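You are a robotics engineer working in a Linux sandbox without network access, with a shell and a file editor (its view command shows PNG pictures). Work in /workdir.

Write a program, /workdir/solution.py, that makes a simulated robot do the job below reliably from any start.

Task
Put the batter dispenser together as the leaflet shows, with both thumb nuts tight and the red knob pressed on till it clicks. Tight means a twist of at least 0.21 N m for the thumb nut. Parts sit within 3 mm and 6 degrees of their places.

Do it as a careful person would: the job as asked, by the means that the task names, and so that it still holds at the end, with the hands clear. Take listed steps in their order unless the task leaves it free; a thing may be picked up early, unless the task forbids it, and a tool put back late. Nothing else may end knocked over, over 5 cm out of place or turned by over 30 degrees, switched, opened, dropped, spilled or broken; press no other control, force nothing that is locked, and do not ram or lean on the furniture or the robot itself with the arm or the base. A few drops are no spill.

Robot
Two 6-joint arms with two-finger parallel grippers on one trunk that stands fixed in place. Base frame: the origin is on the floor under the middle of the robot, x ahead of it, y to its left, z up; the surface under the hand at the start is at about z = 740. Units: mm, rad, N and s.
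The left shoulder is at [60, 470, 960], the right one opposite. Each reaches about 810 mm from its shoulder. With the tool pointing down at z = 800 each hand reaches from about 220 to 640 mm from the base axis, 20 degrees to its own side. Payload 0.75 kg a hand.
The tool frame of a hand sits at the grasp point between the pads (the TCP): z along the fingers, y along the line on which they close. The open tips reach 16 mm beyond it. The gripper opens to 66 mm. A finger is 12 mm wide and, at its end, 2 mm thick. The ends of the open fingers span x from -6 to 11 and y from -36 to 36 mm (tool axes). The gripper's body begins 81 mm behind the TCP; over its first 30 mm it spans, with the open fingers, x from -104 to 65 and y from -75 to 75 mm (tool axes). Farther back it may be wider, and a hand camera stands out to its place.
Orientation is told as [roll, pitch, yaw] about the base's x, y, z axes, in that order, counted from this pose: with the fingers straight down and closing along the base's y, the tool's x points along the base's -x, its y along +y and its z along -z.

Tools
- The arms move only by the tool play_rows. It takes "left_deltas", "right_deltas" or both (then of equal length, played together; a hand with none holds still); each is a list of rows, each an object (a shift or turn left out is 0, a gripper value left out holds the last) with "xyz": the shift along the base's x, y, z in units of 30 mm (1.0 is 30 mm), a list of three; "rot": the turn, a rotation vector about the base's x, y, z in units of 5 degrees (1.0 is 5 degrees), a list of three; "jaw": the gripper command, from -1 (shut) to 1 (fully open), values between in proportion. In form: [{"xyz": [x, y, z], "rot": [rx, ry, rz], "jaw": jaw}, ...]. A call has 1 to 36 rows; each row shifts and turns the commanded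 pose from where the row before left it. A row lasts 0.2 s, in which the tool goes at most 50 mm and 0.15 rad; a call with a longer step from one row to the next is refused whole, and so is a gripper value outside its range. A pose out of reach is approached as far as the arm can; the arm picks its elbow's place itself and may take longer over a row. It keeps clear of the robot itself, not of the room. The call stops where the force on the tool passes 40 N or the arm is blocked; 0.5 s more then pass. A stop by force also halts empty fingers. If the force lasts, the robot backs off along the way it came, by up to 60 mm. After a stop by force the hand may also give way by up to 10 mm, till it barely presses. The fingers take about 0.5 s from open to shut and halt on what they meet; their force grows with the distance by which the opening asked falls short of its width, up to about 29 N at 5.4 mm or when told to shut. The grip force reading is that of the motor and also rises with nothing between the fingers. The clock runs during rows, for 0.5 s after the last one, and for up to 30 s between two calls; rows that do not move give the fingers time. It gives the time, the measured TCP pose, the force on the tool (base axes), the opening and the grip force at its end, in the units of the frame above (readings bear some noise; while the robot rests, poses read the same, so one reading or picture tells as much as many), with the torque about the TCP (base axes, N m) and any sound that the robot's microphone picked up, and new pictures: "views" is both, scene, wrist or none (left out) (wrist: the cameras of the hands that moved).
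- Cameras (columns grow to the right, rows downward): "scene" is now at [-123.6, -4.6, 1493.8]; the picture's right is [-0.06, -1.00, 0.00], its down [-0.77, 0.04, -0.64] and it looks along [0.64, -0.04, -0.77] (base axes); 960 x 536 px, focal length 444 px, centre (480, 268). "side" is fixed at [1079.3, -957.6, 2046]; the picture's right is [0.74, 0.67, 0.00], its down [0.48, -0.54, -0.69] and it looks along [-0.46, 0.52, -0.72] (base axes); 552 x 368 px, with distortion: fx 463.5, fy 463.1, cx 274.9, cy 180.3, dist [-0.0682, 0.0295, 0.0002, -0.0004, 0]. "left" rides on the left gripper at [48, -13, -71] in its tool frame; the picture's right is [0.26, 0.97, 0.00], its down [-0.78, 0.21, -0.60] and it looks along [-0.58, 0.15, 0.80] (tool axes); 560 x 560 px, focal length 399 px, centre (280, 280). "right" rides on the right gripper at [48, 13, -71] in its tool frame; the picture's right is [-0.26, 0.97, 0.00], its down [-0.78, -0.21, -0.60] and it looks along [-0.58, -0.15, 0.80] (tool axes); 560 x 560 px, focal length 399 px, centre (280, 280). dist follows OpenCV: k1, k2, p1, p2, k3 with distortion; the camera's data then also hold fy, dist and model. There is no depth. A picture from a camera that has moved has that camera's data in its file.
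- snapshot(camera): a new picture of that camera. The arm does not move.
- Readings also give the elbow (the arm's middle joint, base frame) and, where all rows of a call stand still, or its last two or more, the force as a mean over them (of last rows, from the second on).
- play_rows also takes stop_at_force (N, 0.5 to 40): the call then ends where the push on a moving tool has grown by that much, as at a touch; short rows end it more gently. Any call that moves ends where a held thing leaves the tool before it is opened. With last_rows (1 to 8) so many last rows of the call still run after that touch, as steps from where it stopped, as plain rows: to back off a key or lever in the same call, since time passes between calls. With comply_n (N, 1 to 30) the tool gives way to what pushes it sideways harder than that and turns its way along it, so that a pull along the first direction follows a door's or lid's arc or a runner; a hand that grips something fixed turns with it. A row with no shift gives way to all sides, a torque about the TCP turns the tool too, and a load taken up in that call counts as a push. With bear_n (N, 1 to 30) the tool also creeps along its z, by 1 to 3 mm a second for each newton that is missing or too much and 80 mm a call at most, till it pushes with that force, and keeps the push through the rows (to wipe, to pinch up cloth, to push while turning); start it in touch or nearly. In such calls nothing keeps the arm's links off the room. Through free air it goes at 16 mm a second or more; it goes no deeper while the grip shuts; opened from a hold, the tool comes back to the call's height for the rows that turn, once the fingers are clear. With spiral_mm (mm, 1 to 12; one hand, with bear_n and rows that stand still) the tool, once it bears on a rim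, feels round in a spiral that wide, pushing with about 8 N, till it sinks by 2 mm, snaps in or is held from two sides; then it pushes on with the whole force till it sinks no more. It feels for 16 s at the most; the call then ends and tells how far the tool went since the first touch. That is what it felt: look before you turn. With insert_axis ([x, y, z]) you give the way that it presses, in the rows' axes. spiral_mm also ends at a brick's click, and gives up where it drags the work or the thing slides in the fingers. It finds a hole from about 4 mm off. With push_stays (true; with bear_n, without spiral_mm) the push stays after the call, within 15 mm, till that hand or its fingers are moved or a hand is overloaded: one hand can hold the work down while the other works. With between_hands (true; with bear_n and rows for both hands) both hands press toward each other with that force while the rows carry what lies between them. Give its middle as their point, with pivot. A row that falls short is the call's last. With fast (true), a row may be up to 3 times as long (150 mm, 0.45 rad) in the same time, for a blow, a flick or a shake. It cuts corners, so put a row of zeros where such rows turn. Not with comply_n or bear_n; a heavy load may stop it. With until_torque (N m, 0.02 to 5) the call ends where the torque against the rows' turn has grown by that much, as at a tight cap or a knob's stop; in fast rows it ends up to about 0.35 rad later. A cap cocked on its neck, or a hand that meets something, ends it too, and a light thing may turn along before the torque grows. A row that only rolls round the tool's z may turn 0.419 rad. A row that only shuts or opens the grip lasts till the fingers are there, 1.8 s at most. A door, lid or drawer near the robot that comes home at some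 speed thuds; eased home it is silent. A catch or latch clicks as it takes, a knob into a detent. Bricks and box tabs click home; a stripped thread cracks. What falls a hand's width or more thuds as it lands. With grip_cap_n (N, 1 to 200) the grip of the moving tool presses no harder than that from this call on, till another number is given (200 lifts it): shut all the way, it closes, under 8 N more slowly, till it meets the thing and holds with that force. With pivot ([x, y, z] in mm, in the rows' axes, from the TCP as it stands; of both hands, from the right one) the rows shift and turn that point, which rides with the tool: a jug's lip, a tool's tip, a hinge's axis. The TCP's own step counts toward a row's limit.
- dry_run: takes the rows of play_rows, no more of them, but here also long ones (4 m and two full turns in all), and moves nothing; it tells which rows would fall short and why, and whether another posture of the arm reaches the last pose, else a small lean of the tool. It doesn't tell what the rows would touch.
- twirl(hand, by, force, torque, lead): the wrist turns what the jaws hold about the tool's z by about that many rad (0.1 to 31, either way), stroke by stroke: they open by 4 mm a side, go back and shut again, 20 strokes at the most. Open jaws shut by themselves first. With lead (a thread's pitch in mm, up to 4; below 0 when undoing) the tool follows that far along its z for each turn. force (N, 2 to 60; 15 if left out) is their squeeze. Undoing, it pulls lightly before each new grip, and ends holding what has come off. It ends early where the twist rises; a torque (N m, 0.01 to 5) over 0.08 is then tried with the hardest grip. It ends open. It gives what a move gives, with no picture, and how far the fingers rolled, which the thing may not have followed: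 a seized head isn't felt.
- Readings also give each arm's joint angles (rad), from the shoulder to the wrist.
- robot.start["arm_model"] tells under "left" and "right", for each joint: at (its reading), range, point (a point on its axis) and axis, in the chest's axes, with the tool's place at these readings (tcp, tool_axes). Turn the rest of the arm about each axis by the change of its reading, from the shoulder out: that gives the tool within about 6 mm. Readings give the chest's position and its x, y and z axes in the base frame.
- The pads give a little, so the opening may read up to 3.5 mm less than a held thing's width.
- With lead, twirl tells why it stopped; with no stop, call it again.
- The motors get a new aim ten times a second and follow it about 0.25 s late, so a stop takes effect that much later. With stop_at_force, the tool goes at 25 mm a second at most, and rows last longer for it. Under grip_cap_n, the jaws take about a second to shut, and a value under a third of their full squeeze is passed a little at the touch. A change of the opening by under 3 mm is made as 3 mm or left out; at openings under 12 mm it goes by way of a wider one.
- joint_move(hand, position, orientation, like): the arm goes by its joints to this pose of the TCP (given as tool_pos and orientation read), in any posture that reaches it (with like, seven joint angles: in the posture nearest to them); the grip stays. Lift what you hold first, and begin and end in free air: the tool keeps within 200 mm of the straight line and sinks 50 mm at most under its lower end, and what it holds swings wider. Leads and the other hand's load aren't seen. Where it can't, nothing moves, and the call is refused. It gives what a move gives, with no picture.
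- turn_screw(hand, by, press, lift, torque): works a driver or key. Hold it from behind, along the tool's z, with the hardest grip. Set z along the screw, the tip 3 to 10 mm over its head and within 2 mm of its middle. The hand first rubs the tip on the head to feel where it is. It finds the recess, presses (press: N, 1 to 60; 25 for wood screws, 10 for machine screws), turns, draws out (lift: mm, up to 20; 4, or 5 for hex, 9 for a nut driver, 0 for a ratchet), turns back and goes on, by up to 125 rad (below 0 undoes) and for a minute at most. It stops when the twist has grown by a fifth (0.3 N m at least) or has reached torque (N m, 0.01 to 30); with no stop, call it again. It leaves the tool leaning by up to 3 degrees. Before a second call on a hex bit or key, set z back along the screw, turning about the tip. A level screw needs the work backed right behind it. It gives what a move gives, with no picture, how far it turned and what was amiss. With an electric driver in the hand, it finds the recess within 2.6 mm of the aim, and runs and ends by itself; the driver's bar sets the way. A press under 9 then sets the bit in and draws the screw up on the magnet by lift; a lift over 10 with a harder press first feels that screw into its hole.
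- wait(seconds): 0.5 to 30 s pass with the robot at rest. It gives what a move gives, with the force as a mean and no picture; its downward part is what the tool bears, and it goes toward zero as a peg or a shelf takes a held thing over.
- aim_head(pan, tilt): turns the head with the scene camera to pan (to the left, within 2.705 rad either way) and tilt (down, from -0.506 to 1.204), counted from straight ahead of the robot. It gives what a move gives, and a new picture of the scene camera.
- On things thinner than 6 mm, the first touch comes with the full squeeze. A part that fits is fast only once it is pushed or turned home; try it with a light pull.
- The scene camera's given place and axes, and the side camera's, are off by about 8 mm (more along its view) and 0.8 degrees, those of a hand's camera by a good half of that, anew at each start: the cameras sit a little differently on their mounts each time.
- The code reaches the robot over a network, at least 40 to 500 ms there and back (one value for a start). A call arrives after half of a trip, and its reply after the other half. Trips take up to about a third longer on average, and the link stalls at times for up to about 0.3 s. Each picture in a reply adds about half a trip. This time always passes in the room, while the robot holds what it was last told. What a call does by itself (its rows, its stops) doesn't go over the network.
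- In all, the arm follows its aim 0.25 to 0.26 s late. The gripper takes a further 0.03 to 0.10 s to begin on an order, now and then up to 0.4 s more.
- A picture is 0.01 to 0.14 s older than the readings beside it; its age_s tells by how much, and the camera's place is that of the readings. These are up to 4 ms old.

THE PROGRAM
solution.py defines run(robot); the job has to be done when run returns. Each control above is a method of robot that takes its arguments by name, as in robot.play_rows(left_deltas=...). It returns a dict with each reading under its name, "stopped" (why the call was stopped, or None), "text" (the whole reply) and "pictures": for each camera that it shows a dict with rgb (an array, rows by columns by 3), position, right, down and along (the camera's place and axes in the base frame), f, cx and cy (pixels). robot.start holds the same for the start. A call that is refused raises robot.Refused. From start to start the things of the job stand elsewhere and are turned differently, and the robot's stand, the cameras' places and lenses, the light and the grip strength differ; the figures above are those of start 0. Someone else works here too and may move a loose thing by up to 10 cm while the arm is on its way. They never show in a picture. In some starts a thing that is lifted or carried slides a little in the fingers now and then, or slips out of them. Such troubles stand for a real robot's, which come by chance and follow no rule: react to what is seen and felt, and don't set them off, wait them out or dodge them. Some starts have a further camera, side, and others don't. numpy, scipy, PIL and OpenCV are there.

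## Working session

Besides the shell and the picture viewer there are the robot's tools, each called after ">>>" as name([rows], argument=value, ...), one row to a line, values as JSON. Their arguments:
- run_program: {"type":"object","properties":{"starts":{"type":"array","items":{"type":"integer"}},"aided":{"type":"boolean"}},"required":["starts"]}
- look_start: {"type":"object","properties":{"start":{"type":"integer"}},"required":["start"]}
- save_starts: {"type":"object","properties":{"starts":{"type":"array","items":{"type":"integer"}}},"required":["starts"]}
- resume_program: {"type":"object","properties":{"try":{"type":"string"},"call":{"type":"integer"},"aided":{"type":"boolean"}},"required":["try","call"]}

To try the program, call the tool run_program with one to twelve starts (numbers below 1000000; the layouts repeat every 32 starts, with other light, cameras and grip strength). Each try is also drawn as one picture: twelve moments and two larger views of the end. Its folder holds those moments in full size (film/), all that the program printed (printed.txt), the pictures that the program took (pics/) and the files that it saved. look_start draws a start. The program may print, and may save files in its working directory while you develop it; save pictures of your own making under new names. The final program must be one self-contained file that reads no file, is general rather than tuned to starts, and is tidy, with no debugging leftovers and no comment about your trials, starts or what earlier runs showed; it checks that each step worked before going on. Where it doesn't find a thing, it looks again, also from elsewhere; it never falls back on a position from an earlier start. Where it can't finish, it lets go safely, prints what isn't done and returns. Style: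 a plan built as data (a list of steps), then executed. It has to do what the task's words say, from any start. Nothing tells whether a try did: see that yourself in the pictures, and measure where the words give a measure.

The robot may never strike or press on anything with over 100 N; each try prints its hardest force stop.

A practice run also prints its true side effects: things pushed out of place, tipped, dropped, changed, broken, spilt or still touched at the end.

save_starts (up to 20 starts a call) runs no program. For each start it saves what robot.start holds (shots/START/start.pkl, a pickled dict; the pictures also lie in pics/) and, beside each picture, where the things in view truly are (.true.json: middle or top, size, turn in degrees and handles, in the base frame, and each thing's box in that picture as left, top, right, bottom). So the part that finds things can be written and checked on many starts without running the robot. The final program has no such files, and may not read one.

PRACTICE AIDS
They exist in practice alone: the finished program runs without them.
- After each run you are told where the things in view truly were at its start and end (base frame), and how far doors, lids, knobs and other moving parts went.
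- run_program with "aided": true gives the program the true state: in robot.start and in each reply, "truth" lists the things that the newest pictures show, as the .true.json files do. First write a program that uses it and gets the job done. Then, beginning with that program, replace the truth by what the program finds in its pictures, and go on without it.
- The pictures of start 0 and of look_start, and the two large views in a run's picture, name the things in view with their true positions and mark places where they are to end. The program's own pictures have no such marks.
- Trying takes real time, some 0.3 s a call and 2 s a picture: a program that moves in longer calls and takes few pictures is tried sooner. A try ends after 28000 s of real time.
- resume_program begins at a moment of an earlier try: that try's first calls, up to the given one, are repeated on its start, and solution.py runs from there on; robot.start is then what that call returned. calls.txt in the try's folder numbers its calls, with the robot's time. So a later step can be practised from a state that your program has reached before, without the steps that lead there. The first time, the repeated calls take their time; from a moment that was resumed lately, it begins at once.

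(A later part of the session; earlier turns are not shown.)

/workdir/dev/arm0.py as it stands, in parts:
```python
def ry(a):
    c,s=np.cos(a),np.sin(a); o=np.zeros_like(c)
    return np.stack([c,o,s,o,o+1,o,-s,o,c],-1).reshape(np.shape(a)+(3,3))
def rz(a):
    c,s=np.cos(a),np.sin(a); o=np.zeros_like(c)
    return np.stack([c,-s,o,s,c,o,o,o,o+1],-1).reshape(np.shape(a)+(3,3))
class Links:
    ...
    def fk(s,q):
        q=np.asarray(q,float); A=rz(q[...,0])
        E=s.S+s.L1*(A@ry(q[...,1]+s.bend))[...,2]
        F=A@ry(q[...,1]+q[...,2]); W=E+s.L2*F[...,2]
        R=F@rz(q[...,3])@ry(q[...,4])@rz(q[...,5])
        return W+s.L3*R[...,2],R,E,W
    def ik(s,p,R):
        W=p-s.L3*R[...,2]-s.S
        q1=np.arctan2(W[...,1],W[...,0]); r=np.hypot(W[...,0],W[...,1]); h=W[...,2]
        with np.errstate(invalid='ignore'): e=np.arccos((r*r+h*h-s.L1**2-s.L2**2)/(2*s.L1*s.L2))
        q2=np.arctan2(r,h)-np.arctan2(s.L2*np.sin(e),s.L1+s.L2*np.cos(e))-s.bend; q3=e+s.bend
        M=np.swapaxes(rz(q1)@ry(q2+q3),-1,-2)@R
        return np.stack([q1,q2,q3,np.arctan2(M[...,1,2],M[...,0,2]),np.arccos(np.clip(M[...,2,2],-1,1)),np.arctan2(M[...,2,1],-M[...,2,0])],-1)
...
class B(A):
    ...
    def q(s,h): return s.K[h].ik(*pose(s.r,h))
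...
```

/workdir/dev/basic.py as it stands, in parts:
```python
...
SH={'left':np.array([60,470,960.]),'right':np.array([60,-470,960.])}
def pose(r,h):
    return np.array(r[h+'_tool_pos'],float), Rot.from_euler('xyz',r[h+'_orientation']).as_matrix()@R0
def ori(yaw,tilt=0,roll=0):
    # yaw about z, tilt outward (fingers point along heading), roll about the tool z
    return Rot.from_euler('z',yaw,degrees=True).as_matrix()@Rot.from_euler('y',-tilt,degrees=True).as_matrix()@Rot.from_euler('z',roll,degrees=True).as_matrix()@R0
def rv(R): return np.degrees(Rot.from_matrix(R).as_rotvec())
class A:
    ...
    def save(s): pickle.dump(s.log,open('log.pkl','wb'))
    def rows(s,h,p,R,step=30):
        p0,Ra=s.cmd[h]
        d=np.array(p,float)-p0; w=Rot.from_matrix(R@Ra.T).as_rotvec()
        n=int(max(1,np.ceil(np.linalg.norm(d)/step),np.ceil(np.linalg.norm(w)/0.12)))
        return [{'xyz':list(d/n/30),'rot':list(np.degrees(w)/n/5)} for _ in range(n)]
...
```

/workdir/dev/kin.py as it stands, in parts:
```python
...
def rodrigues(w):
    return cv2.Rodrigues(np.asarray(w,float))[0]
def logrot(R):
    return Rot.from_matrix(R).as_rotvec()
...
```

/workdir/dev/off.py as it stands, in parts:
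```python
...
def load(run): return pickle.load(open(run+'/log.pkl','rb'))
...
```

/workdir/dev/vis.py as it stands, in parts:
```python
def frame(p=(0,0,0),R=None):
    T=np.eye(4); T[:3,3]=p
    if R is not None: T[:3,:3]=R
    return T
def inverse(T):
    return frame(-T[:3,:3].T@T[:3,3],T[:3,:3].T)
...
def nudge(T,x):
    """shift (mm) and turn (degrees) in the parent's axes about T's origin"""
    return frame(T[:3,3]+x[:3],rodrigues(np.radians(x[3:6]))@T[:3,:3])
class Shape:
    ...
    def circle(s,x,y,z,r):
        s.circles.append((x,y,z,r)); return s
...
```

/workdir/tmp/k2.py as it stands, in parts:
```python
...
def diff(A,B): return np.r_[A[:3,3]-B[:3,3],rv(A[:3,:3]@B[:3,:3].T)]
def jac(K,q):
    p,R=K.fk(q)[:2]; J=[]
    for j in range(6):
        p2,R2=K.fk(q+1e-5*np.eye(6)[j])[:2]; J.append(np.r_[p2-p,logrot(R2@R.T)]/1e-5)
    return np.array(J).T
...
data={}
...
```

View /workdir/tmp/m.png

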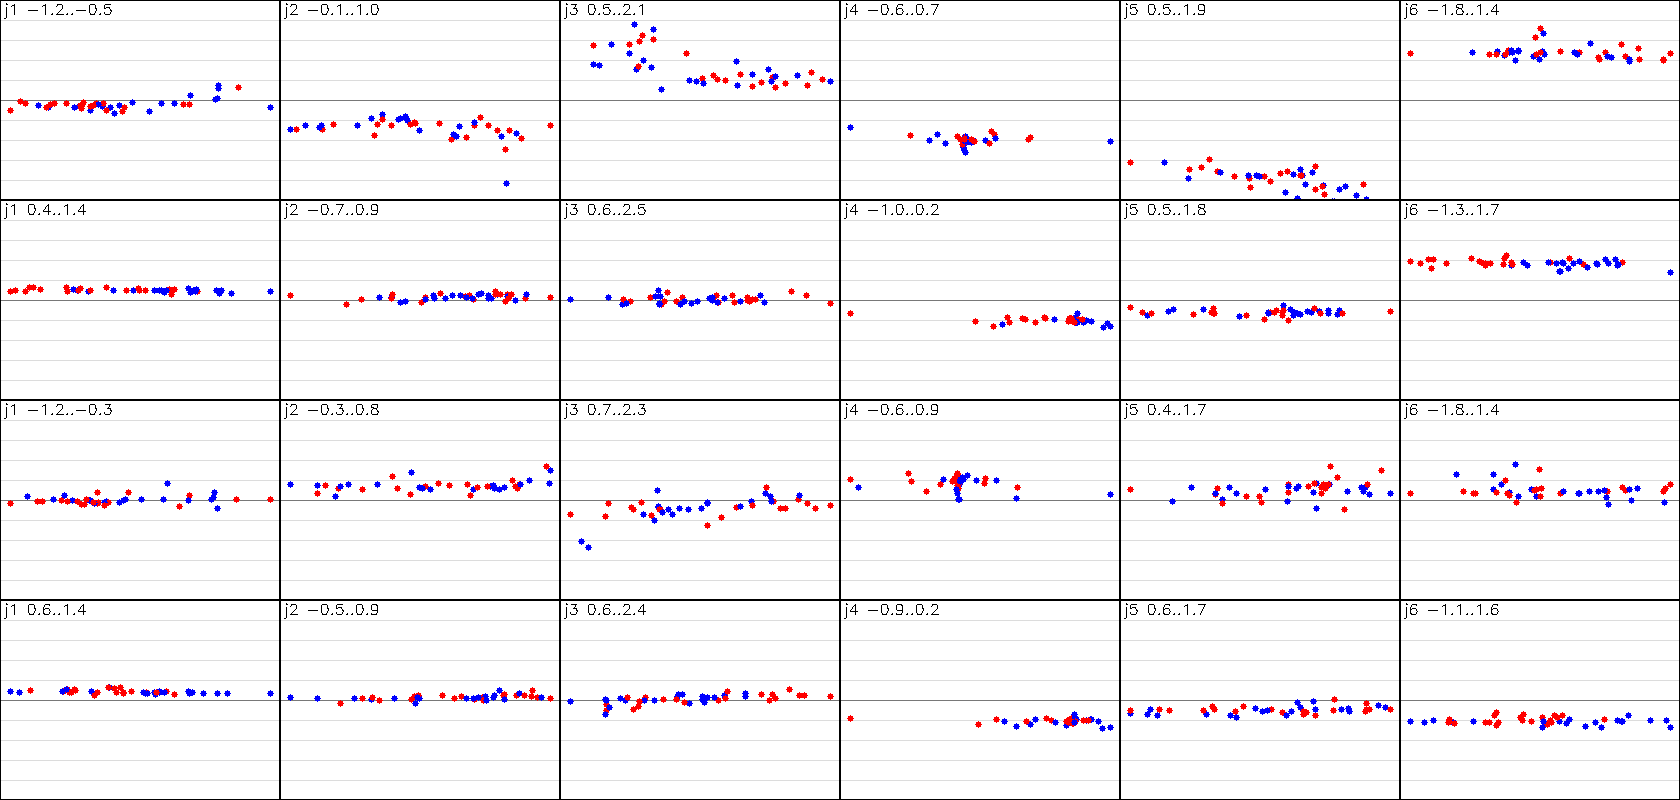

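```bash
cd /workdir; cat > tmp/k3.py <<'E'
__name__='x'; exec(open('tmp/k2.py').read())
def loads(K,q):
    p,R,E,W=K.fk(q); rad=np.array([np.cos(q[0]),np.sin(q[0]),0]); C=W+R[:,2]*90
    A=rz(q[0])@ry(q[1]+q[2]); ax4=A[:,2]; ax5=(A@rz(q[3]))[:,1]
    t=np.cross(C-W,[0,0,-1])
    return np.array([0,((E-K.S)*1.3+(W-K.S)*.8+(C-K.S))@rad/1300,((W-E)*.8+(C-E))@rad/550,t@ax4/90,t@ax5/90,0])
def model(u,z,terms):
    Kk=K[u['hand']]; q=u['q']+np.radians(z[:6]); i=12; sh=np.zeros(6)
    if 'sag' in terms: q=q+np.radians(np.r_[0,z[i:i+4],0]*loads(Kk,u['q'])); i+=4
    if 'gain' in terms: q=q+np.radians(z[i:i+6]*(u['q']-[0,.4,1.4,0,1.3,0])); i+=6
    if 'shift' in terms: sh[:3]=z[i:i+3]; i+=3
    if 'dir' in terms: q=q+np.radians(z[i:i+6]*np.sign(u['aim']-u['q']-[0,0,-.009,0,.005,0])); i+=6
    p,R=Kk.fk(q)[:2]
    return frame(p+sh[:3],R)@inverse(u['tool'])@u['told']@nudge(np.eye(4),z[6:12])
N=dict(sag=[1]*4,gain=[1]*6,shift=[10]*3,dir=[.5]*6)
for (f,h),us in data.items():
    print(f,h)
    for terms in([],['sag'],['gain'],['shift'],['dir'],['sag','shift']):
        sig=np.array([3]*6+[4]*3+[.5]*3+sum([N[t] for t in terms],[]))
        r=least_squares(lambda z:np.r_[np.concatenate([diff(u['cam'],model(u,z,terms))/[1,1,1,.2,.2,.2] for u in us]),z/sig],np.zeros(len(sig)),loss='cauchy'); z=r.x
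        res=np.array([diff(u['cam'],model(u,z,terms)) for u in us]); print('  ',terms,round(r.cost,1),z[:9],z[12:],1.48*np.median(abs(res),0))
E
python3 tmp/k3.py
```

```text
tmp/cal_006_start1.pkl left
   [] 84.8 [-0.25 -1.17  1.26 -1.97 -3.97  2.3  -3.66 -2.47  3.2 ] [] [1.07 1.89 1.53 0.11 0.11 0.18]
   ['sag'] 82.3 [-0.26 -1.6   1.44 -1.97 -3.87  2.3  -3.67 -2.88  3.88] [ 0.42 -0.25  0.33  0.41] [1.03 1.82 1.42 0.15 0.14 0.14]
   ['gain'] 80.4 [-0.11 -1.36  1.37 -1.95 -3.93  2.31 -3.75 -2.65  4.16] [ 0.15 -0.   -0.33 -0.27 -0.49 -0.03] [1.08 1.67 1.27 0.12 0.16 0.17]
   ['shift'] 56.0 [ 0.51 -0.25 -0.2  -1.95 -3.5   3.04 -2.1  -0.76  4.25] [-10.39   0.49   0.02] [0.68 0.64 1.06 0.09 0.08 0.18]
   ['dir'] 83.3 [-0.38 -1.14  1.26 -2.03 -3.96  2.18 -3.65 -2.39  2.99] [-0.13 -0.03  0.02  0.06  0.05 -0.13] [0.92 1.9  1.57 0.12 0.12 0.17]
   ['sag', 'shift'] 54.3 [ 0.56  0.21 -0.53 -1.94 -3.61  3.09 -2.08 -0.86  4.61] [ -0.35   0.32   0.37   0.   -11.11   0.77   1.52] [0.61 0.74 1.01 0.1  0.09 0.19]
tmp/cal_006_start1.pkl right
   [] 20.6 [ 0.46  0.14  0.05 -1.02 -0.67  1.81  2.34  4.21  0.34] [] [0.49 0.49 0.38 0.06 0.08 0.05]
   ['sag'] 19.8 [ 0.46  0.03  0.07 -1.01 -0.67  1.81  2.31  4.14  0.43] [ 0.11 -0.01 -0.28 -0.  ] [0.43 0.54 0.31 0.07 0.06 0.04]
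   ['gain'] 19.2 [ 0.56  0.15  0.01 -1.01 -0.65  1.81  2.27  4.07  0.3 ] [-0.11  0.13  0.09  0.11  0.08 -0.03] [0.44 0.52 0.37 0.07 0.06 0.05]
   ['shift'] 15.3 [ 0.21  0.2   0.11 -1.03 -0.8   1.58  1.73  4.17  0.39] [-1.9   1.66  0.87] [0.31 0.37 0.32 0.06 0.06 0.04]
   ['dir'] 20.4 [ 0.46  0.14  0.03 -1.02 -0.66  1.81  2.3   4.13  0.3 ] [ 0.01  0.    0.   -0.    0.    0.02] [0.49 0.44 0.32 0.06 0.07 0.06]
   ['sag', 'shift'] 15.0 [ 0.23  0.09  0.14 -1.03 -0.78  1.6   1.73  4.17  0.34] [ 0.08 -0.01 -0.13  0.01 -1.71  1.7   0.62] [0.29 0.37 0.32 0.06 0.06 0.05]
tmp/cal_006_start22.pkl left
   [] 53.1 [-0.03  0.64 -0.22  0.89  0.39  0.42  1.63  3.09  3.52] [] [0.58 0.64 0.89 0.2  0.1  0.06]
   ['sag'] 50.7 [-0.01  1.01 -0.66  0.86  0.35  0.46  1.55  3.31  3.05] [-0.38  0.47 -0.14 -0.17] [0.58 0.63 0.57 0.22 0.12 0.06]
   ['gain'] 50.5 [-0.09  0.74 -0.25  0.85  0.34  0.47  1.54  3.28  2.85] [-0.09 -0.26 -0.    0.05  0.09 -0.01] [0.55 0.58 0.52 0.22 0.11 0.07]
   ['shift'] 44.3 [-0.24  0.26  0.29  0.86  0.29  0.23  1.32  1.72  3.64] [ 3.47 -0.87  0.57] [0.56 0.47 0.56 0.18 0.09 0.06]
   ['dir'] 52.0 [-0.06  0.63 -0.24  0.92  0.39  0.43  1.55  3.04  3.53] [-0.04 -0.01  0.02 -0.06  0.01 -0.02] [0.45 0.61 0.79 0.19 0.09 0.07]
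   ['sag', 'shift'] 43.8 [-0.25  0.22 -0.1   0.86  0.27  0.23  1.31  1.57  3.81] [ 0.02  0.46  0.01  0.03  3.56 -0.95  0.85] [0.59 0.47 0.55 0.18 0.08 0.06]
tmp/cal_006_start22.pkl right
   [] 22.2 [ 0.38  0.08  0.12 -1.02 -0.56 -1.1  -1.86  1.32  1.32] [] [0.62 0.5  0.35 0.1  0.1  0.04]
   ['sag'] 21.7 [ 0.37  0.17  0.18 -1.01 -0.58 -1.1  -1.89  1.35  1.18] [-0.08 -0.07 -0.23  0.01] [0.59 0.46 0.37 0.09 0.1  0.04]
   ['gain'] 20.4 [ 0.56  0.14  0.09 -1.02 -0.59 -1.09 -1.97  1.41  0.98] [-0.18  0.01  0.09  0.12  0.06 -0.01] [0.44 0.49 0.32 0.1  0.1  0.06]
   ['shift'] 14.5 [ 0.19 -0.05  0.49 -1.03 -0.77 -1.28 -2.36  1.25  1.01] [-0.73  2.31  0.7 ] [0.33 0.33 0.28 0.07 0.09 0.05]
   ['dir'] 21.8 [ 0.39  0.07  0.15 -1.03 -0.57 -1.07 -1.76  1.41  1.33] [-0.03  0.    0.   -0.01  0.02 -0.05] [0.73 0.49 0.35 0.08 0.1  0.04]
   ['sag', 'shift'] 14.4 [ 0.2  -0.13  0.67 -1.03 -0.75 -1.27 -2.36  1.2   1.06] [ 0.06 -0.17  0.    0.04 -0.59  2.37  0.55] [0.32 0.36 0.29 0.06 0.09 0.04]
```

```bash
cd /workdir; cat > tmp/k4.py <<'E'
__name__='x'; exec(open('tmp/k2.py').read()); exec(open('tmp/k3.py').read().split('def model')[0].split('\n',1)[1])
W,H=280,220; rows=[]
for run in('runs/006_start1','runs/006_start22'):
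    L=load(run)
    for h in SH:
        X=[]
        for a,b in zip(L,L[1:]):
            if b['tag']=='cal' and h in b['pictures']:
                q=K[h].ik(*pose(b,h)); X.append((b['aim'][h]-q,b['aim'][h]-a['aim'][h],loads(K[h],q)))
        E,Dq,Ld=map(np.array,zip(*X)); row=[]
        print(run,h)
        for j in range(6):
            m=abs(Dq[:,j])>.04; s=np.sign(Dq[m,j]); l=Ld[m,j]
            A=np.c_[np.ones(m.sum()),l,s,s*abs(l)]; c=np.linalg.lstsq(A,E[m,j]*1000,rcond=None)[0]
            print('  j',j+1,c,(A@c-E[m,j]*1000).std().round(2),l.min().round(2),l.max().round(2))
            im=np.full((H,W,3),255,np.uint8)
            for g in range(-3,4): cv2.line(im,(0,H//2+g*35),(W,H//2+g*35),(220,220,220) if g else (120,120,120),1)
            for l,e,d in zip(Ld[:,j],E[:,j],Dq[:,j]): cv2.circle(im,(int(W/2+l*110),int(H/2-e*3500)),3 if abs(d)>.04 else 1,(0,0,255) if d>0 else (255,0,0),-1)
            cv2.rectangle(im,(0,0),(W-1,H-1),(0,0,0)); row.append(im)
        rows.append(np.hstack(row))
cv2.imwrite('tmp/m.png',np.vstack(rows))
E
python3 tmp/k4.py
```

```text
runs/006_start1 left
  j 1 [-7.48  0.    0.24  0.  ] 3.01 0.0 0.0
  j 2 [  6.02 -11.42  -8.37  14.44] 15.88 0.48 1.08
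  j 3 [-14.21  17.87  -3.89   0.61] 28.87 0.81 1.03
  j 4 [20.15 -5.56 -1.96 32.38] 8.17 -0.23 0.41
  j 5 [-19.73  25.31  -6.76  25.28] 23.14 -0.13 0.5
  j 6 [-11.48   0.     3.16   0.  ] 10.16 0.0 0.0
runs/006_start1 right
  j 1 [ 1.98  0.   -1.31  0.  ] 7.08 0.0 0.0
  j 2 [  5.02 -13.19  -4.51  19.97] 5.43 0.09 1.08
  j 3 [-84.96  80.95   3.23   5.24] 10.34 0.78 1.06
  j 4 [ -6.01 132.56  -1.7   63.46] 10.53 -0.13 0.38
  j 5 [ 0.73 28.41  1.41 24.44] 10.51 -0.09 0.61
  j 6 [ 3.84  0.   -1.63  0.  ] 11.93 0.0 0.0
runs/006_start22 left
  j 1 [-4.71  0.    0.02  0.  ] 4.49 0.0 0.0
  j 2 [ 15.02 -29.     3.68   9.03] 8.16 0.34 1.03
  j 3 [-36.14  37.34  24.83 -21.47] 11.3 0.77 1.01
  j 4 [  8.35 174.54  -1.4  178.77] 7.98 -0.24 0.41
  j 5 [-9.82 12.38  1.75 -2.28] 11.27 -0.14 0.5
  j 6 [-5.61  0.    1.95  0.  ] 6.91 0.0 0.0
runs/006_start22 right
  j 1 [3.58 0.   1.7  0.  ] 5.73 0.0 0.0
  j 2 [  5.84 -14.08   4.58   8.71] 7.5 0.2 1.08
  j 3 [-41.75  46.37 -97.7  107.78] 13.0 0.85 1.05
  j 4 [-18.45  11.44   6.25 -45.76] 10.18 -0.09 0.4
  j 5 [-11.13   3.39   3.33  -2.34] 15.18 -0.09 0.59
  j 6 [12.47  0.   -1.42  0.  ] 10.9 0.0 0.0
```

```bash
cd /workdir; cat > tmp/k5.py <<'E'
__name__='x'; exec(open('tmp/k2.py').read())
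L=load('runs/006_start22'); h='right'
for i,b in enumerate(L):
    if (h in b['pictures'] or i<4) and i<75:
        p,R=K[h].fk(b['aim'][h])[:2]; p1,R1=pose(b,h); q=K[h].ik(p1,R1)
        J=jac(K[h],q); tau=J.T@np.r_[np.array(b[h+'_mean force' if h+'_mean force' in b else h+'_force'])/1000,b[h+'_wrist_torque']]
        print(i,b['time'],p1-p,rv(R1@R.T),((b['aim'][h]-q)*1000).round(0),np.sign(b['aim'][h]-L[i-1]['aim'][h]).astype(int),tau)
E
python3 tmp/k5.py
```

```text
0 0.0 [-0.41  0.18 -0.06] [ 0. -0.  0.] [-1.  0. -1. -0.  0. -1.] [ 1  1 -1 -1 -1  1] [-0.16 -0.25 -0.24 -0.04 -0.05  0.04]
1 2.8 [-0.41  0.48  0.04] [ 0.11  0.06 -0.  ] [-0.  0. -0. -2.  1. -0.] [0 0 0 0 0 0] [ 0.32  0.39  1.33  0.06  0.73 -0.02]
2 6.3 [2.35 1.79 4.26] [0.57 0.29 0.11] [  2. -10.  24. -11. -17.   5.] [-1 -1  1  1  1 -1] [ 0.1  -0.13 -2.83  0.01 -1.96  0.01]
3 9.9 [1.65 1.59 4.06] [0.57 0.4  0.11] [  3.  -9.  22. -11. -18.   5.] [0 0 0 0 0 0] [ 0.14 -0.   -2.27  0.01 -1.63 -0.03]
53 162.5 [-2.46 -1.59  3.8 ] [-0.03 -0.11  0.08] [-3. 12. -4.  2. -8. -2.] [ 1  1 -1  0 -1  1] [0.02 0.63 2.98 0.14 1.92 0.03]
54 166.1 [1.42 0.17 2.17] [0.14 1.05 0.15] [ 18.  -6.  15. -30. -17.  32.] [ 1 -1  1 -1 -1 -1] [-0.13 -0.2  -2.66  0.04 -1.39  0.07]
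55 168.5 [-2.34 -2.13  3.41] [0.5  0.4  0.43] [  5.  14.  -5. -11.  -7.  15.] [-1  1 -1  1  1  1] [ 0.12  0.56  2.73 -0.05  1.34 -0.06]
56 171.2 [-1.41  0.87  0.12] [ 0.47  1.06 -0.22] [  4.  -6.  10. -17. -14.   1.] [-1  1 -1  0  1 -1] [-0.08  1.2   3.58  0.01  2.32  0.04]
57 174.1 [2.15 1.68 1.05] [0.24 1.2  0.44] [ 13. -16.  20. -19. -16.  25.] [ 1 -1  1 -1 -1  1] [-0.11 -0.13 -2.65 -0.08 -1.47 -0.06]
58 176.3 [-2.31 -1.08  0.59] [ 0.3   1.2  -0.28] [  7.  -0.   2. -17. -15.   6.] [-1  1 -1  1  1 -1] [0.06 0.76 3.07 0.03 1.61 0.04]
59 178.8 [-1.41 -1.48  0.91] [0.58 1.63 0.19] [ 10.  -3.   8. -26. -18.  13.] [ 1  1 -1 -1  1  1] [ 0.33  1.77  4.02  0.19  2.93 -0.04]
60 181.3 [-0.25 -0.31 -4.18] [-0.43  1.    0.43] [  6. -10.   3. -14.  -7.  16.] [ 1 -1  1 -1 -1  1] [ 0.08 -0.08 -3.24  0.01 -2.22  0.02]
61 183.5 [ 0.09 -1.67  0.56] [0.15 0.42 0.18] [ 5.  3. -3. -7. -3.  8.] [-1  1 -1  1  1  1] [-0.15  1.27  3.61 -0.16  2.54 -0.02]
62 186.2 [-1.32  1.29 -0.07] [0.08 1.4  0.04] [  5.  -9.  13. -22. -21.  14.] [-1 -1  1 -1 -1 -1] [-0.06  0.05 -2.63  0.02 -1.57  0.06]
63 188.9 [-0.45 -3.    0.92] [-0.28  0.99  0.31] [  9.   2.   2. -19. -17.  17.] [ 1  1 -1  1  1 -1] [ 0.35  0.85  3.21 -0.07  1.8  -0.03]
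64 191.8 [-0.71  0.4   1.75] [0.51 0.78 0.53] [ 10.   1.   7. -24. -10.  28.] [-1 -1  1 -1 -1  1] [ 0.04 -0.17 -2.64  0.04 -1.43  0.05]
65 195.0 [-2.56 -1.81 -1.78] [-0.46  0.86  0.58] [  3.   2.  -4. -20.  -9.  20.] [ 1  1 -1 -1 -1  1] [-0.28  0.86  3.25  0.16  2.14  0.04]
66 197.8 [-0.51 -1.24 -0.56] [0.47 0.24 0.11] [  4.  14. -29.  -9.  17.   5.] [-1  1 -1  1  1  1] [-0.18  2.28  4.32 -0.18  3.69 -0.02]
67 200.9 [ 0.79  0.43 -2.76] [-0.39  1.21  0.1 ] [  8. -14.  13. -23. -18.  20.] [ 1 -1  1  1 -1 -1] [-0.19  0.46 -2.56 -0.03 -1.54 -0.03]
68 203.6 [-3.3  -0.32  0.94] [-0.14  1.89 -0.07] [  5.  -8.  15. -25. -29.   7.] [-1  1 -1 -1  1 -1] [0.03 0.88 3.37 0.08 2.17 0.04]
69 206.5 [-0.63  1.39  3.93] [-0.27  0.9   0.92] [ 11.  -6.  23. -35. -34.  41.] [ 1 -1  1  1 -1  1] [-0.15 -0.08 -1.98 -0.09 -0.96 -0.1 ]
70 209.8 [ 1.09 -0.93  1.33] [0.22 1.39 0.  ] [ 11. -11.  24. -22. -24.  10.] [ 1  1 -1 -1  1 -1] [-0.19  1.49  3.71 -0.02  2.76  0.  ]
71 212.6 [-0.99  2.76 -1.75] [0.11 1.41 0.5 ] [  1. -16.  16. -17. -20.  14.] [-1 -1  1 -1 -1  1] [-0.11 -0.03 -3.2   0.01 -2.04  0.  ]
72 215.1 [-4.43  0.25  1.16] [ 0.09 -0.13  0.58] [ -7.  14. -18.   1.   7.   3.] [ 1  1 -1  1  1  1] [ 0.32  1.22  3.52  0.13  2.26 -0.04]
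73 218.3 [0.11 0.8  0.49] [-0.09  1.05  0.17] [  8.  -5.  13. -40. -15.  39.] [ 1 -1  1 -1 -1 -1] [-0.01  0.15 -2.5  -0.11 -1.36  0.03]
74 221.4 [-3.86 -1.37  4.03] [0.25 1.4  0.17] [  7.   7.   6. -22. -29.  16.] [-1  1 -1  1  1 -1] [ 0.19  0.6   2.89 -0.11  1.41 -0.01]
```

```bash
cd /workdir; cat > dev/arm1.py <<'E'
class Arm:
    def __init__(s,bench,name):
        s.b=bench; s.name=name; s.links=Links(bench.reply,name)
        s.err=np.zeros(15); s.band=np.array([3.5,11,10,3.5,3.5,3.5])/1000; s.way=np.zeros(6)
        s.lag=np.zeros(6)
    @property
    def q(s): return s.links.ik(*pose(s.b.reply,s.name))
    def tool(s,q=None):
        p,R=s.links.fk((s.q if q is None else q)+np.radians(s.err[:6]))[:2]
        return frame(p+s.err[6:9],R)
    def joints(s,T): return s.links.ik(T[...,:3,3]-s.err[6:9],T[...,:3,:3])-np.radians(s.err[:6])
    def rows(s,aims):
        p,R=s.links.fk(np.array(aims))[:2]
        return [{'xyz':list((p[i+1]-p[i])/30),'rot':list(rv(R[i+1]@R[i].T)/5)} for i in range(len(p)-1)]
    def play(s,qs,jaw=None,views='none',rest=True,press=False,tag='',wait=2,dead=4e-4,**kw):
        q0=s.q; aims=[q0+s.lag]; prev=q0; lag=s.lag; way=s.way.copy()
        for q in qs:
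            d=q-prev; mv=abs(d)>dead; way=np.where(mv,np.sign(d),way)
            lag=np.where(mv,np.sign(d)*s.band,lag); prev=np.where(mv,q,prev); aims.append(prev+lag)
        if rest: aims+=[aims[-1]]*wait+[prev]; lag=0*lag
        rows=s.rows(aims)
        if jaw is not None: rows[0]['jaw']=jaw
        r=s.b.call('play_rows',tag,**{s.name+'_deltas':rows},views=views,**kw)
        q=s.q
        ok=not r['stopped'] and 'out of reach' not in r['text']
        if not ok: print('STOP',r['stopped'],[r[k] for k in r if 'reach' in k])
        if ok and not press and abs(prev-q0).max()<.05:
            turned=(way*s.way<0)
            s.band=np.clip(s.band+np.where(turned,np.clip((prev-q)*way,-.006,.006)*.4,0),.001,.02)
        s.way=way; s.lag=(aims[-1]-q) if press and ok else lag*ok
        return r
    def line(s,T,step=25):
        A=s.tool(); w=logrot(T[:3,:3]@A[:3,:3].T); d=T[:3,3]-A[:3,3]
        n=int(max(np.linalg.norm(d)/step,np.linalg.norm(w)/(.1*min(step,25)/25)))+1
        qs=[s.joints(frame(A[:3,3]+d*t,rodrigues(w*t)@A[:3,:3])) for t in np.arange(1,n+1)/n]
        assert np.isfinite(qs).all()
        return qs
    def slide(s,T,step=25,**kw):
        qs=s.line(T,step)
        while len(qs)>32: s.play(qs[:32]); qs=s.line(T,step)
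        return s.play(qs,**kw)
    def swing(s,T,**kw):
        q=s.joints(T); assert np.isfinite(q).all()
        while True:
            qs=np.linspace(s.q,q,21); p,R=s.links.fk(qs)[:2]
            n=max(np.linalg.norm(np.diff(p,axis=0),axis=1).max()*20/35,max(np.linalg.norm(rv(R[i+1]@R[i].T)) for i in range(20))*20/6.5)
            qs=np.linspace(s.q,q,int(n)+2)[1:]
            if len(qs)<=32: return s.play(qs,**kw)
            s.play(qs[:32])
    def miss(s,T):
        A=s.tool(); return np.r_[A[:3,3]-T[:3,3],rv(A[:3,:3]@T[:3,:3].T)]
    def settle(s,T,tol=.3,tries=6,show=False):
        for i in range(tries):
            e=s.miss(T)
            if show: print('   ',e,(s.band*1000).round(1))
            if np.linalg.norm(e[:2])<tol and abs(e[2])<2*tol and np.linalg.norm(e[3:])<tol: return i
            s.slide(T)
        return tries
    def grip(s,w,n=4,**kw):
        s.b.call('play_rows','',**{s.name+'_deltas':[{'jaw':w/33-1}]+[{}]*n},**kw)
        return s.b.reply[s.name+'_gripper_width']
class Bench:
    def __init__(s,robot):
        s.robot=robot; s.reply=robot.start; s.log=[]; s.cmd={}
        s.arms={h:Arm(s,h) for h in SH}; s.keep(s.reply,'start')
    keep=A.keep; save=A.save
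    def call(s,name,tag='',**kw):
        r=getattr(s.robot,name)(**kw)
        if name=='snapshot': r={**s.reply,**r}
        s.reply=r; s.keep(r,tag); return r
E
cat > dev/e4.py <<'E'
def run(robot):
    b=Bench(robot); rng=np.random.default_rng(0)
    a=b.arms['right']
    for P,R in(([400,-200,950],ori(30)),([420,-30,960],ori(50,25)),([330,-120,830],ori(50,0))):
        T=frame(P,R); a.swing(T); print('big',a.settle(T,show=True))
        for i in range(6):
            T2=nudge(T,np.r_[rng.normal(0,2,3),rng.normal(0,.3,3)])
            print('small',a.settle(T2,show=i>3))
        b.call('wait',seconds=5); print('creep',a.miss(T2))
        for i in range(4):
            T2=frame([0,0,-3])@T2; a.slide(T2); print('down',a.miss(T2))
    b.save()
E
cat dev/basic.py dev/kin.py dev/vis.py dev/arm0.py dev/arm1.py dev/e4.py > solution.py
```

```text
(no output)
```

>>> run_program(starts=[1], aided=true)

```text
start 1: the program ran to its end; ended at 201 s after 131 calls; force stops 0; side effects: none; picture: runs/007_start1/film.png
truly, at the start (base frame, mm): dispenser base middle [423.0, -20.0, 759.0], turned -88.0 degrees; drip catcher middle [309.0, 282.0, 758.0], turned 113.0 degrees; square post middle [530.0, -195.0, 829.0], turned -90.0 degrees; square post middle [530.0, -270.0, 829.0], turned -90.0 degrees; batter funnel middle [505.0, 185.0, 800.0], turned -90.0 degrees; valve rod middle [435.0, -270.0, 815.0], turned -90.0 degrees; coil spring middle [456.0, -226.0, 763.0], turned -14.0 degrees; portion ring middle [540.0, -151.0, 757.0], turned -80.0 degrees; bridge bar middle [311.0, -28.0, 754.0], turned -92.0 degrees; thumb nut middle [255.0, -57.0, 748.0], turned -75.0 degrees; thumb nut middle [335.0, 147.0, 756.0], turned 78.0 degrees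; lift knob middle [254.0, -176.0, 751.0], turned 4.0 degrees
truly, at the end (base frame, mm): dispenser base middle [423.0, -20.0, 759.0], turned -88.0 degrees; drip catcher middle [309.0, 282.0, 758.0], turned 113.0 degrees; square post middle [530.0, -195.0, 829.0], turned -90.0 degrees; square post middle [530.0, -270.0, 829.0], turned -90.0 degrees; batter funnel middle [505.0, 185.0, 800.0], turned -90.0 degrees; valve rod middle [435.0, -270.0, 815.0], turned -90.0 degrees; coil spring middle [456.0, -226.0, 763.0], turned -14.0 degrees; portion ring middle [540.0, -151.0, 757.0], turned -80.0 degrees; bridge bar middle [311.0, -28.0, 754.0], turned -92.0 degrees; thumb nut middle [255.0, -57.0, 748.0], turned -75.0 degrees; thumb nut middle [335.0, 147.0, 756.0], turned 78.0 degrees; lift knob middle [254.0, -176.0, 751.0], turned 4.0 degrees; batter dispenser leaflet middle [691.0, -25.0, 873.0], turned -90.0 degrees
    [ 1.67 -0.56  0.82  0.   -0.25  0.  ] [ 3.2 15.3  3.7  5.3  3.3  3.1]
    [-1.53 -0.26 -1.78 -0.05  0.41  0.1 ] [ 3.2 15.3  1.9  2.9  3.1  4.4]
    [-0.03 -0.26 -0.88  0.    0.02 -0.3 ] [ 3.2 15.3  3.1  1.9  2.   4.4]
small 6
    [-3.37 -6.44  1.33  0.36  0.1   0.05] [ 1.8 15.3  3.1  1.   2.2  2. ]
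    [-0.07 -0.64 -0.57 -0.41  0.06 -0.07] [ 1.5 14.4  3.1  1.   2.2  1. ]
    [-0.17  1.96  0.63  0.5  -0.08  0.14] [ 1.8 14.4  3.1  1.   1.   1. ]
    [ 1.23  0.76  0.83  0.27 -0.37 -0.25] [ 1.8 14.4  3.1  1.   3.4  1. ]
    [-1.57 -2.04 -0.37 -0.66  0.4   0.26] [ 1.8 14.4  3.1  1.   3.4  1. ]
    [ 0.43  1.26 -0.07  0.44 -0.17 -0.02] [ 1.8 14.4  3.1  2.   1.   1. ]
small 6
creep [ 0.83 -0.44  0.33 -0.09 -0.27 -0.04]
down [-1.67 -0.74 -1.67 -0.41  0.61  0.06]
down [ 1.13  1.26  2.73  0.66 -0.35 -0.19]
down [-1.37 -2.74 -1.07 -0.46  0.1   0.04]
down [ 1.13  1.16 -0.47  0.11 -0.03 -0.07]
    [-1.9   1.1   7.3   0.54 -0.6  -0.04] [ 1.8 15.3  2.9  1.3  3.8  1. ]
    [-0.8  -1.6  -0.3  -0.16  0.43  0.19] [ 1.  15.5  3.8  1.3  3.8  1. ]
    [ 1.4  -0.7  -0.9  -0.17  0.07 -0.32] [ 2.2 15.5  3.8  1.   4.9  1. ]
    [ 1.6   1.5   1.1   0.41 -0.49  0.02] [ 2.2 14.7  4.1  2.2  4.9  1.7]
    [-1.4  -2.1  -3.2  -0.7   0.59 -0.1 ] [ 2.2 12.3  4.1  2.2  2.5  1.7]
    [ 0.6   1.2   0.3   0.47 -0.24  0.31] [ 2.2 11.5  4.1  3.   1.   1.7]
big 6
small 6
small 6
small 6
small 6
    [-1.12  5.67  2.18  0.17 -0.46  0.35] [ 4.2 12.3  6.1  2.8  2.7  1.8]
    [ 0.28 -0.93 -0.82 -0.12  0.   -0.39] [ 3.7 12.7  6.1  3.4  2.4  4.2]
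    [-1.42  0.67 -0.32  0.2   0.03  0.29] [ 2.7 12.7  7.8  3.4  4.4  4.2]
    [ 1.58 -0.23  0.68 -0.25  0.03 -0.28] [ 1.9 11.5  7.8  2.4  4.4  2.6]
    [-1.52 -1.63 -0.42  0.05  0.3   0.01] [ 2.5 10.   5.4  1.   3.5  1. ]
    [ 0.38  0.37  1.98  0.29 -0.04 -0.11] [ 2.5 11.8  5.5  2.2  3.5  1.5]
small 6
    [ 1.43  1.55 -5.35 -0.15  0.29  0.23] [ 2.5 11.8  5.5  2.2  3.5  1.5]
    [ 0.93  0.45 -0.65 -0.23 -0.17  0.12] [ 2.5 13.6  7.6  2.2  3.5  1.5]
    [-0.87  0.25 -0.55  0.2  -0.01  0.23] [ 2.9 13.6  7.6  1.2  1.1  1. ]
    [-1.37 -1.15 -0.15 -0.27  0.24 -0.22] [ 2.9 14.   8.6  1.5  1.   1. ]
    [ 0.53  1.15  1.15  0.13 -0.09 -0.05] [ 2.9 14.   8.6  1.5  1.7  1.6]
    [-0.77 -0.95 -1.05 -0.09  0.09  0.12] [ 2.9 14.   6.8  1.5  1.7  1.6]
small 6
creep [ 1.13  1.35  1.55  0.3  -0.24 -0.28]
down [ 0.13  0.15 -0.05 -0.01  0.02  0.29]
down [-0.17 -0.95 -0.75 -0.17  0.   -0.11]
down [-0.57 -1.35 -1.45 -0.43  0.22  0.01]
down [ 0.43  1.35  1.15  0.46 -0.14  0.01]
```

```bash
cd /workdir; cat $(ls -d runs/* | tail -1)/printed.txt
```

```text
    [-4.   -0.6  -5.   -0.23  0.4   0.31] [ 3.5 11.  10.   3.5  3.5  3.5]
    [ 2.5  -1.7   2.6   0.26 -0.11 -0.49] [ 1.1 11.   7.7  3.5  2.1  3.4]
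    [-1.   -0.5  -0.7  -0.4  -0.1   0.31] [ 1.  11.   6.2  3.5  2.1  3.4]
    [ 0.2   2.3   0.4   0.43  0.05 -0.09] [ 1.4 11.   4.3  1.1  2.1  3.4]
    [ 1.4  -0.2   0.1   0.09 -0.15  0.08] [ 1.4 11.5  5.1  1.   3.   2. ]
    [ 0.2  -1.1   0.2  -0.11  0.2   0.08] [ 2.4 11.5  5.1  1.   3.   3.7]
big 6
small 6
small 3
small 1
small 6
    [-0.41  2.51  0.29  0.67  0.03  0.02] [ 3.2 12.8  2.8  2.   1.   1.1]
    [ 0.39 -0.29  0.29 -0.05 -0.32  0.36] [ 3.2 12.8  2.8  2.   1.   2.7]
    [-0.41 -0.79  0.29  0.12  0.18 -0.39] [ 3.2 12.8  2.8  1.   1.   2.7]
    [ 0.29  0.11 -1.01 -0.13  0.04  0.3 ] [ 3.  12.8  2.8  1.   1.   1. ]
    [ 0.69  0.61  1.89  0.39 -0.4  -0.1 ] [ 2.9 10.9  2.5  1.   1.   1. ]
    [-0.81 -0.69  1.99 -0.13  0.04  0.01] [ 2.9 12.5  2.2  1.   1.   1.2]
small 6
    [ 3.92  0.92 -3.08 -0.55  0.04 -0.03] [ 2.9 12.5  2.9  1.   1.3  1.2]
    [ 1.42  1.92  1.12  0.44 -0.31 -0.2 ] [ 2.8 12.7  2.9  1.   1.3  1.2]
    [-0.48 -0.78 -0.48 -0.25  0.08  0.2 ] [ 2.8 12.7  2.9  1.   1.   1.2]
    [ 0.12 -0.18 -0.58  0.09  0.08 -0.2 ] [ 2.3 12.7  3.3  1.   1.   1. ]
small 3
creep [-0.28 -0.38 -0.78  0.09  0.08 -0.2 ]
down [ 0.22 -0.28  1.02 -0.06 -0.01 -0.03]
down [-1.38 -0.08 -1.08 -0.18  0.19 -0.03]
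down [-0.38  0.42 -0.28  0.08 -0.25  0.09]
down [ 0.12 -0.28 -1.08 -0.13  0.22  0.2 ]
    [ 1.1   0.6  -3.3   0.11  0.25  0.2 ] [ 3.2 12.9  4.4  1.1  1.   1.1]
    [ 1.3  -1.1   0.4   0.07 -0.06 -0.27] [ 3.2 12.4  3.9  1.1  1.7  1. ]
    [-1.1  -0.5  -0.6  -0.32  0.27  0.02] [ 3.2 12.1  3.3  1.2  1.7  1.3]
    [ 0.9   0.6   0.1   0.23 -0.32  0.09] [ 3.2 11.9  2.4  1.2  1.   1.3]
    [ 0.1   0.2  -0.3   0.14  0.02  0.07] [ 3.2 11.9  3.   1.2  2.3  2.4]
big 4
small 6
small 6
small 6
small 6
    [-3.73  2.14 -4.48 -0.14 -0.33 -0.01] [ 3.  15.3  6.1  3.8  3.1  4.9]
    [ 1.77  2.74  5.92  0.53 -0.42  0.1 ] [ 3.2 15.3  6.1  3.8  3.1  4.9]
    [-1.53 -0.06 -1.38 -0.    0.37 -0.13] [ 3.2 15.3  4.5  5.3  3.3  3.8]
    [ 1.67 -0.56  0.82  0.   -0.25  0.  ] [ 3.2 15.3  3.7  5.3  3.3  3.1]
    [-1.53 -0.26 -1.78 -0.05  0.41  0.1 ] [ 3.2 15.3  1.9  2.9  3.1  4.4]
    [-0.03 -0.26 -0.88  0.    0.02 -0.3 ] [ 3.2 15.3  3.1  1.9  2.   4.4]
small 6
    [-3.37 -6.44  1.33  0.36  0.1   0.05] [ 1.8 15.3  3.1  1.   2.2  2. ]
    [-0.07 -0.64 -0.57 -0.41  0.06 -0.07] [ 1.5 14.4  3.1  1.   2.2  1. ]
    [-0.17  1.96  0.63  0.5  -0.08  0.14] [ 1.8 14.4  3.1  1.   1.   1. ]
    [ 1.23  0.76  0.83  0.27 -0.37 -0.25] [ 1.8 14.4  3.1  1.   3.4  1. ]
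    [-1.57 -2.04 -0.37 -0.66  0.4   0.26] [ 1.8 14.4  3.1  1.   3.4  1. ]
    [ 0.43  1.26 -0.07  0.44 -0.17 -0.02] [ 1.8 14.4  3.1  2.   1.   1. ]
small 6
creep [ 0.83 -0.44  0.33 -0.09 -0.27 -0.04]
down [-1.67 -0.74 -1.67 -0.41  0.61  0.06]
down [ 1.13  1.26  2.73  0.66 -0.35 -0.19]
down [-1.37 -2.74 -1.07 -0.46  0.1   0.04]
down [ 1.13  1.16 -0.47  0.11 -0.03 -0.07]
    [-1.9   1.1   7.3   0.54 -0.6  -0.04] [ 1.8 15.3  2.9  1.3  3.8  1. ]
    [-0.8  -1.6  -0.3  -0.16  0.43  0.19] [ 1.  15.5  3.8  1.3  3.8  1. ]
    [ 1.4  -0.7  -0.9  -0.17  0.07 -0.32] [ 2.2 15.5  3.8  1.   4.9  1. ]
    [ 1.6   1.5   1.1   0.41 -0.49  0.02] [ 2.2 14.7  4.1  2.2  4.9  1.7]
    [-1.4  -2.1  -3.2  -0.7   0.59 -0.1 ] [ 2.2 12.3  4.1  2.2  2.5  1.7]
    [ 0.6   1.2   0.3   0.47 -0.24  0.31] [ 2.2 11.5  4.1  3.   1.   1.7]
big 6
small 6
small 6
small 6
small 6
    [-1.12  5.67  2.18  0.17 -0.46  0.35] [ 4.2 12.3  6.1  2.8  2.7  1.8]
    [ 0.28 -0.93 -0.82 -0.12  0.   -0.39] [ 3.7 12.7  6.1  3.4  2.4  4.2]
    [-1.42  0.67 -0.32  0.2   0.03  0.29] [ 2.7 12.7  7.8  3.4  4.4  4.2]
    [ 1.58 -0.23  0.68 -0.25  0.03 -0.28] [ 1.9 11.5  7.8  2.4  4.4  2.6]
    [-1.52 -1.63 -0.42  0.05  0.3   0.01] [ 2.5 10.   5.4  1.   3.5  1. ]
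    [ 0.38  0.37  1.98  0.29 -0.04 -0.11] [ 2.5 11.8  5.5  2.2  3.5  1.5]
small 6
    [ 1.43  1.55 -5.35 -0.15  0.29  0.23] [ 2.5 11.8  5.5  2.2  3.5  1.5]
    [ 0.93  0.45 -0.65 -0.23 -0.17  0.12] [ 2.5 13.6  7.6  2.2  3.5  1.5]
    [-0.87  0.25 -0.55  0.2  -0.01  0.23] [ 2.9 13.6  7.6  1.2  1.1  1. ]
    [-1.37 -1.15 -0.15 -0.27  0.24 -0.22] [ 2.9 14.   8.6  1.5  1.   1. ]
    [ 0.53  1.15  1.15  0.13 -0.09 -0.05] [ 2.9 14.   8.6  1.5  1.7  1.6]
    [-0.77 -0.95 -1.05 -0.09  0.09  0.12] [ 2.9 14.   6.8  1.5  1.7  1.6]
small 6
creep [ 1.13  1.35  1.55  0.3  -0.24 -0.28]
down [ 0.13  0.15 -0.05 -0.01  0.02  0.29]
down [-0.17 -0.95 -0.75 -0.17  0.   -0.11]
down [-0.57 -1.35 -1.45 -0.43  0.22  0.01]
down [ 0.43  1.35  1.15  0.46 -0.14  0.01]
```

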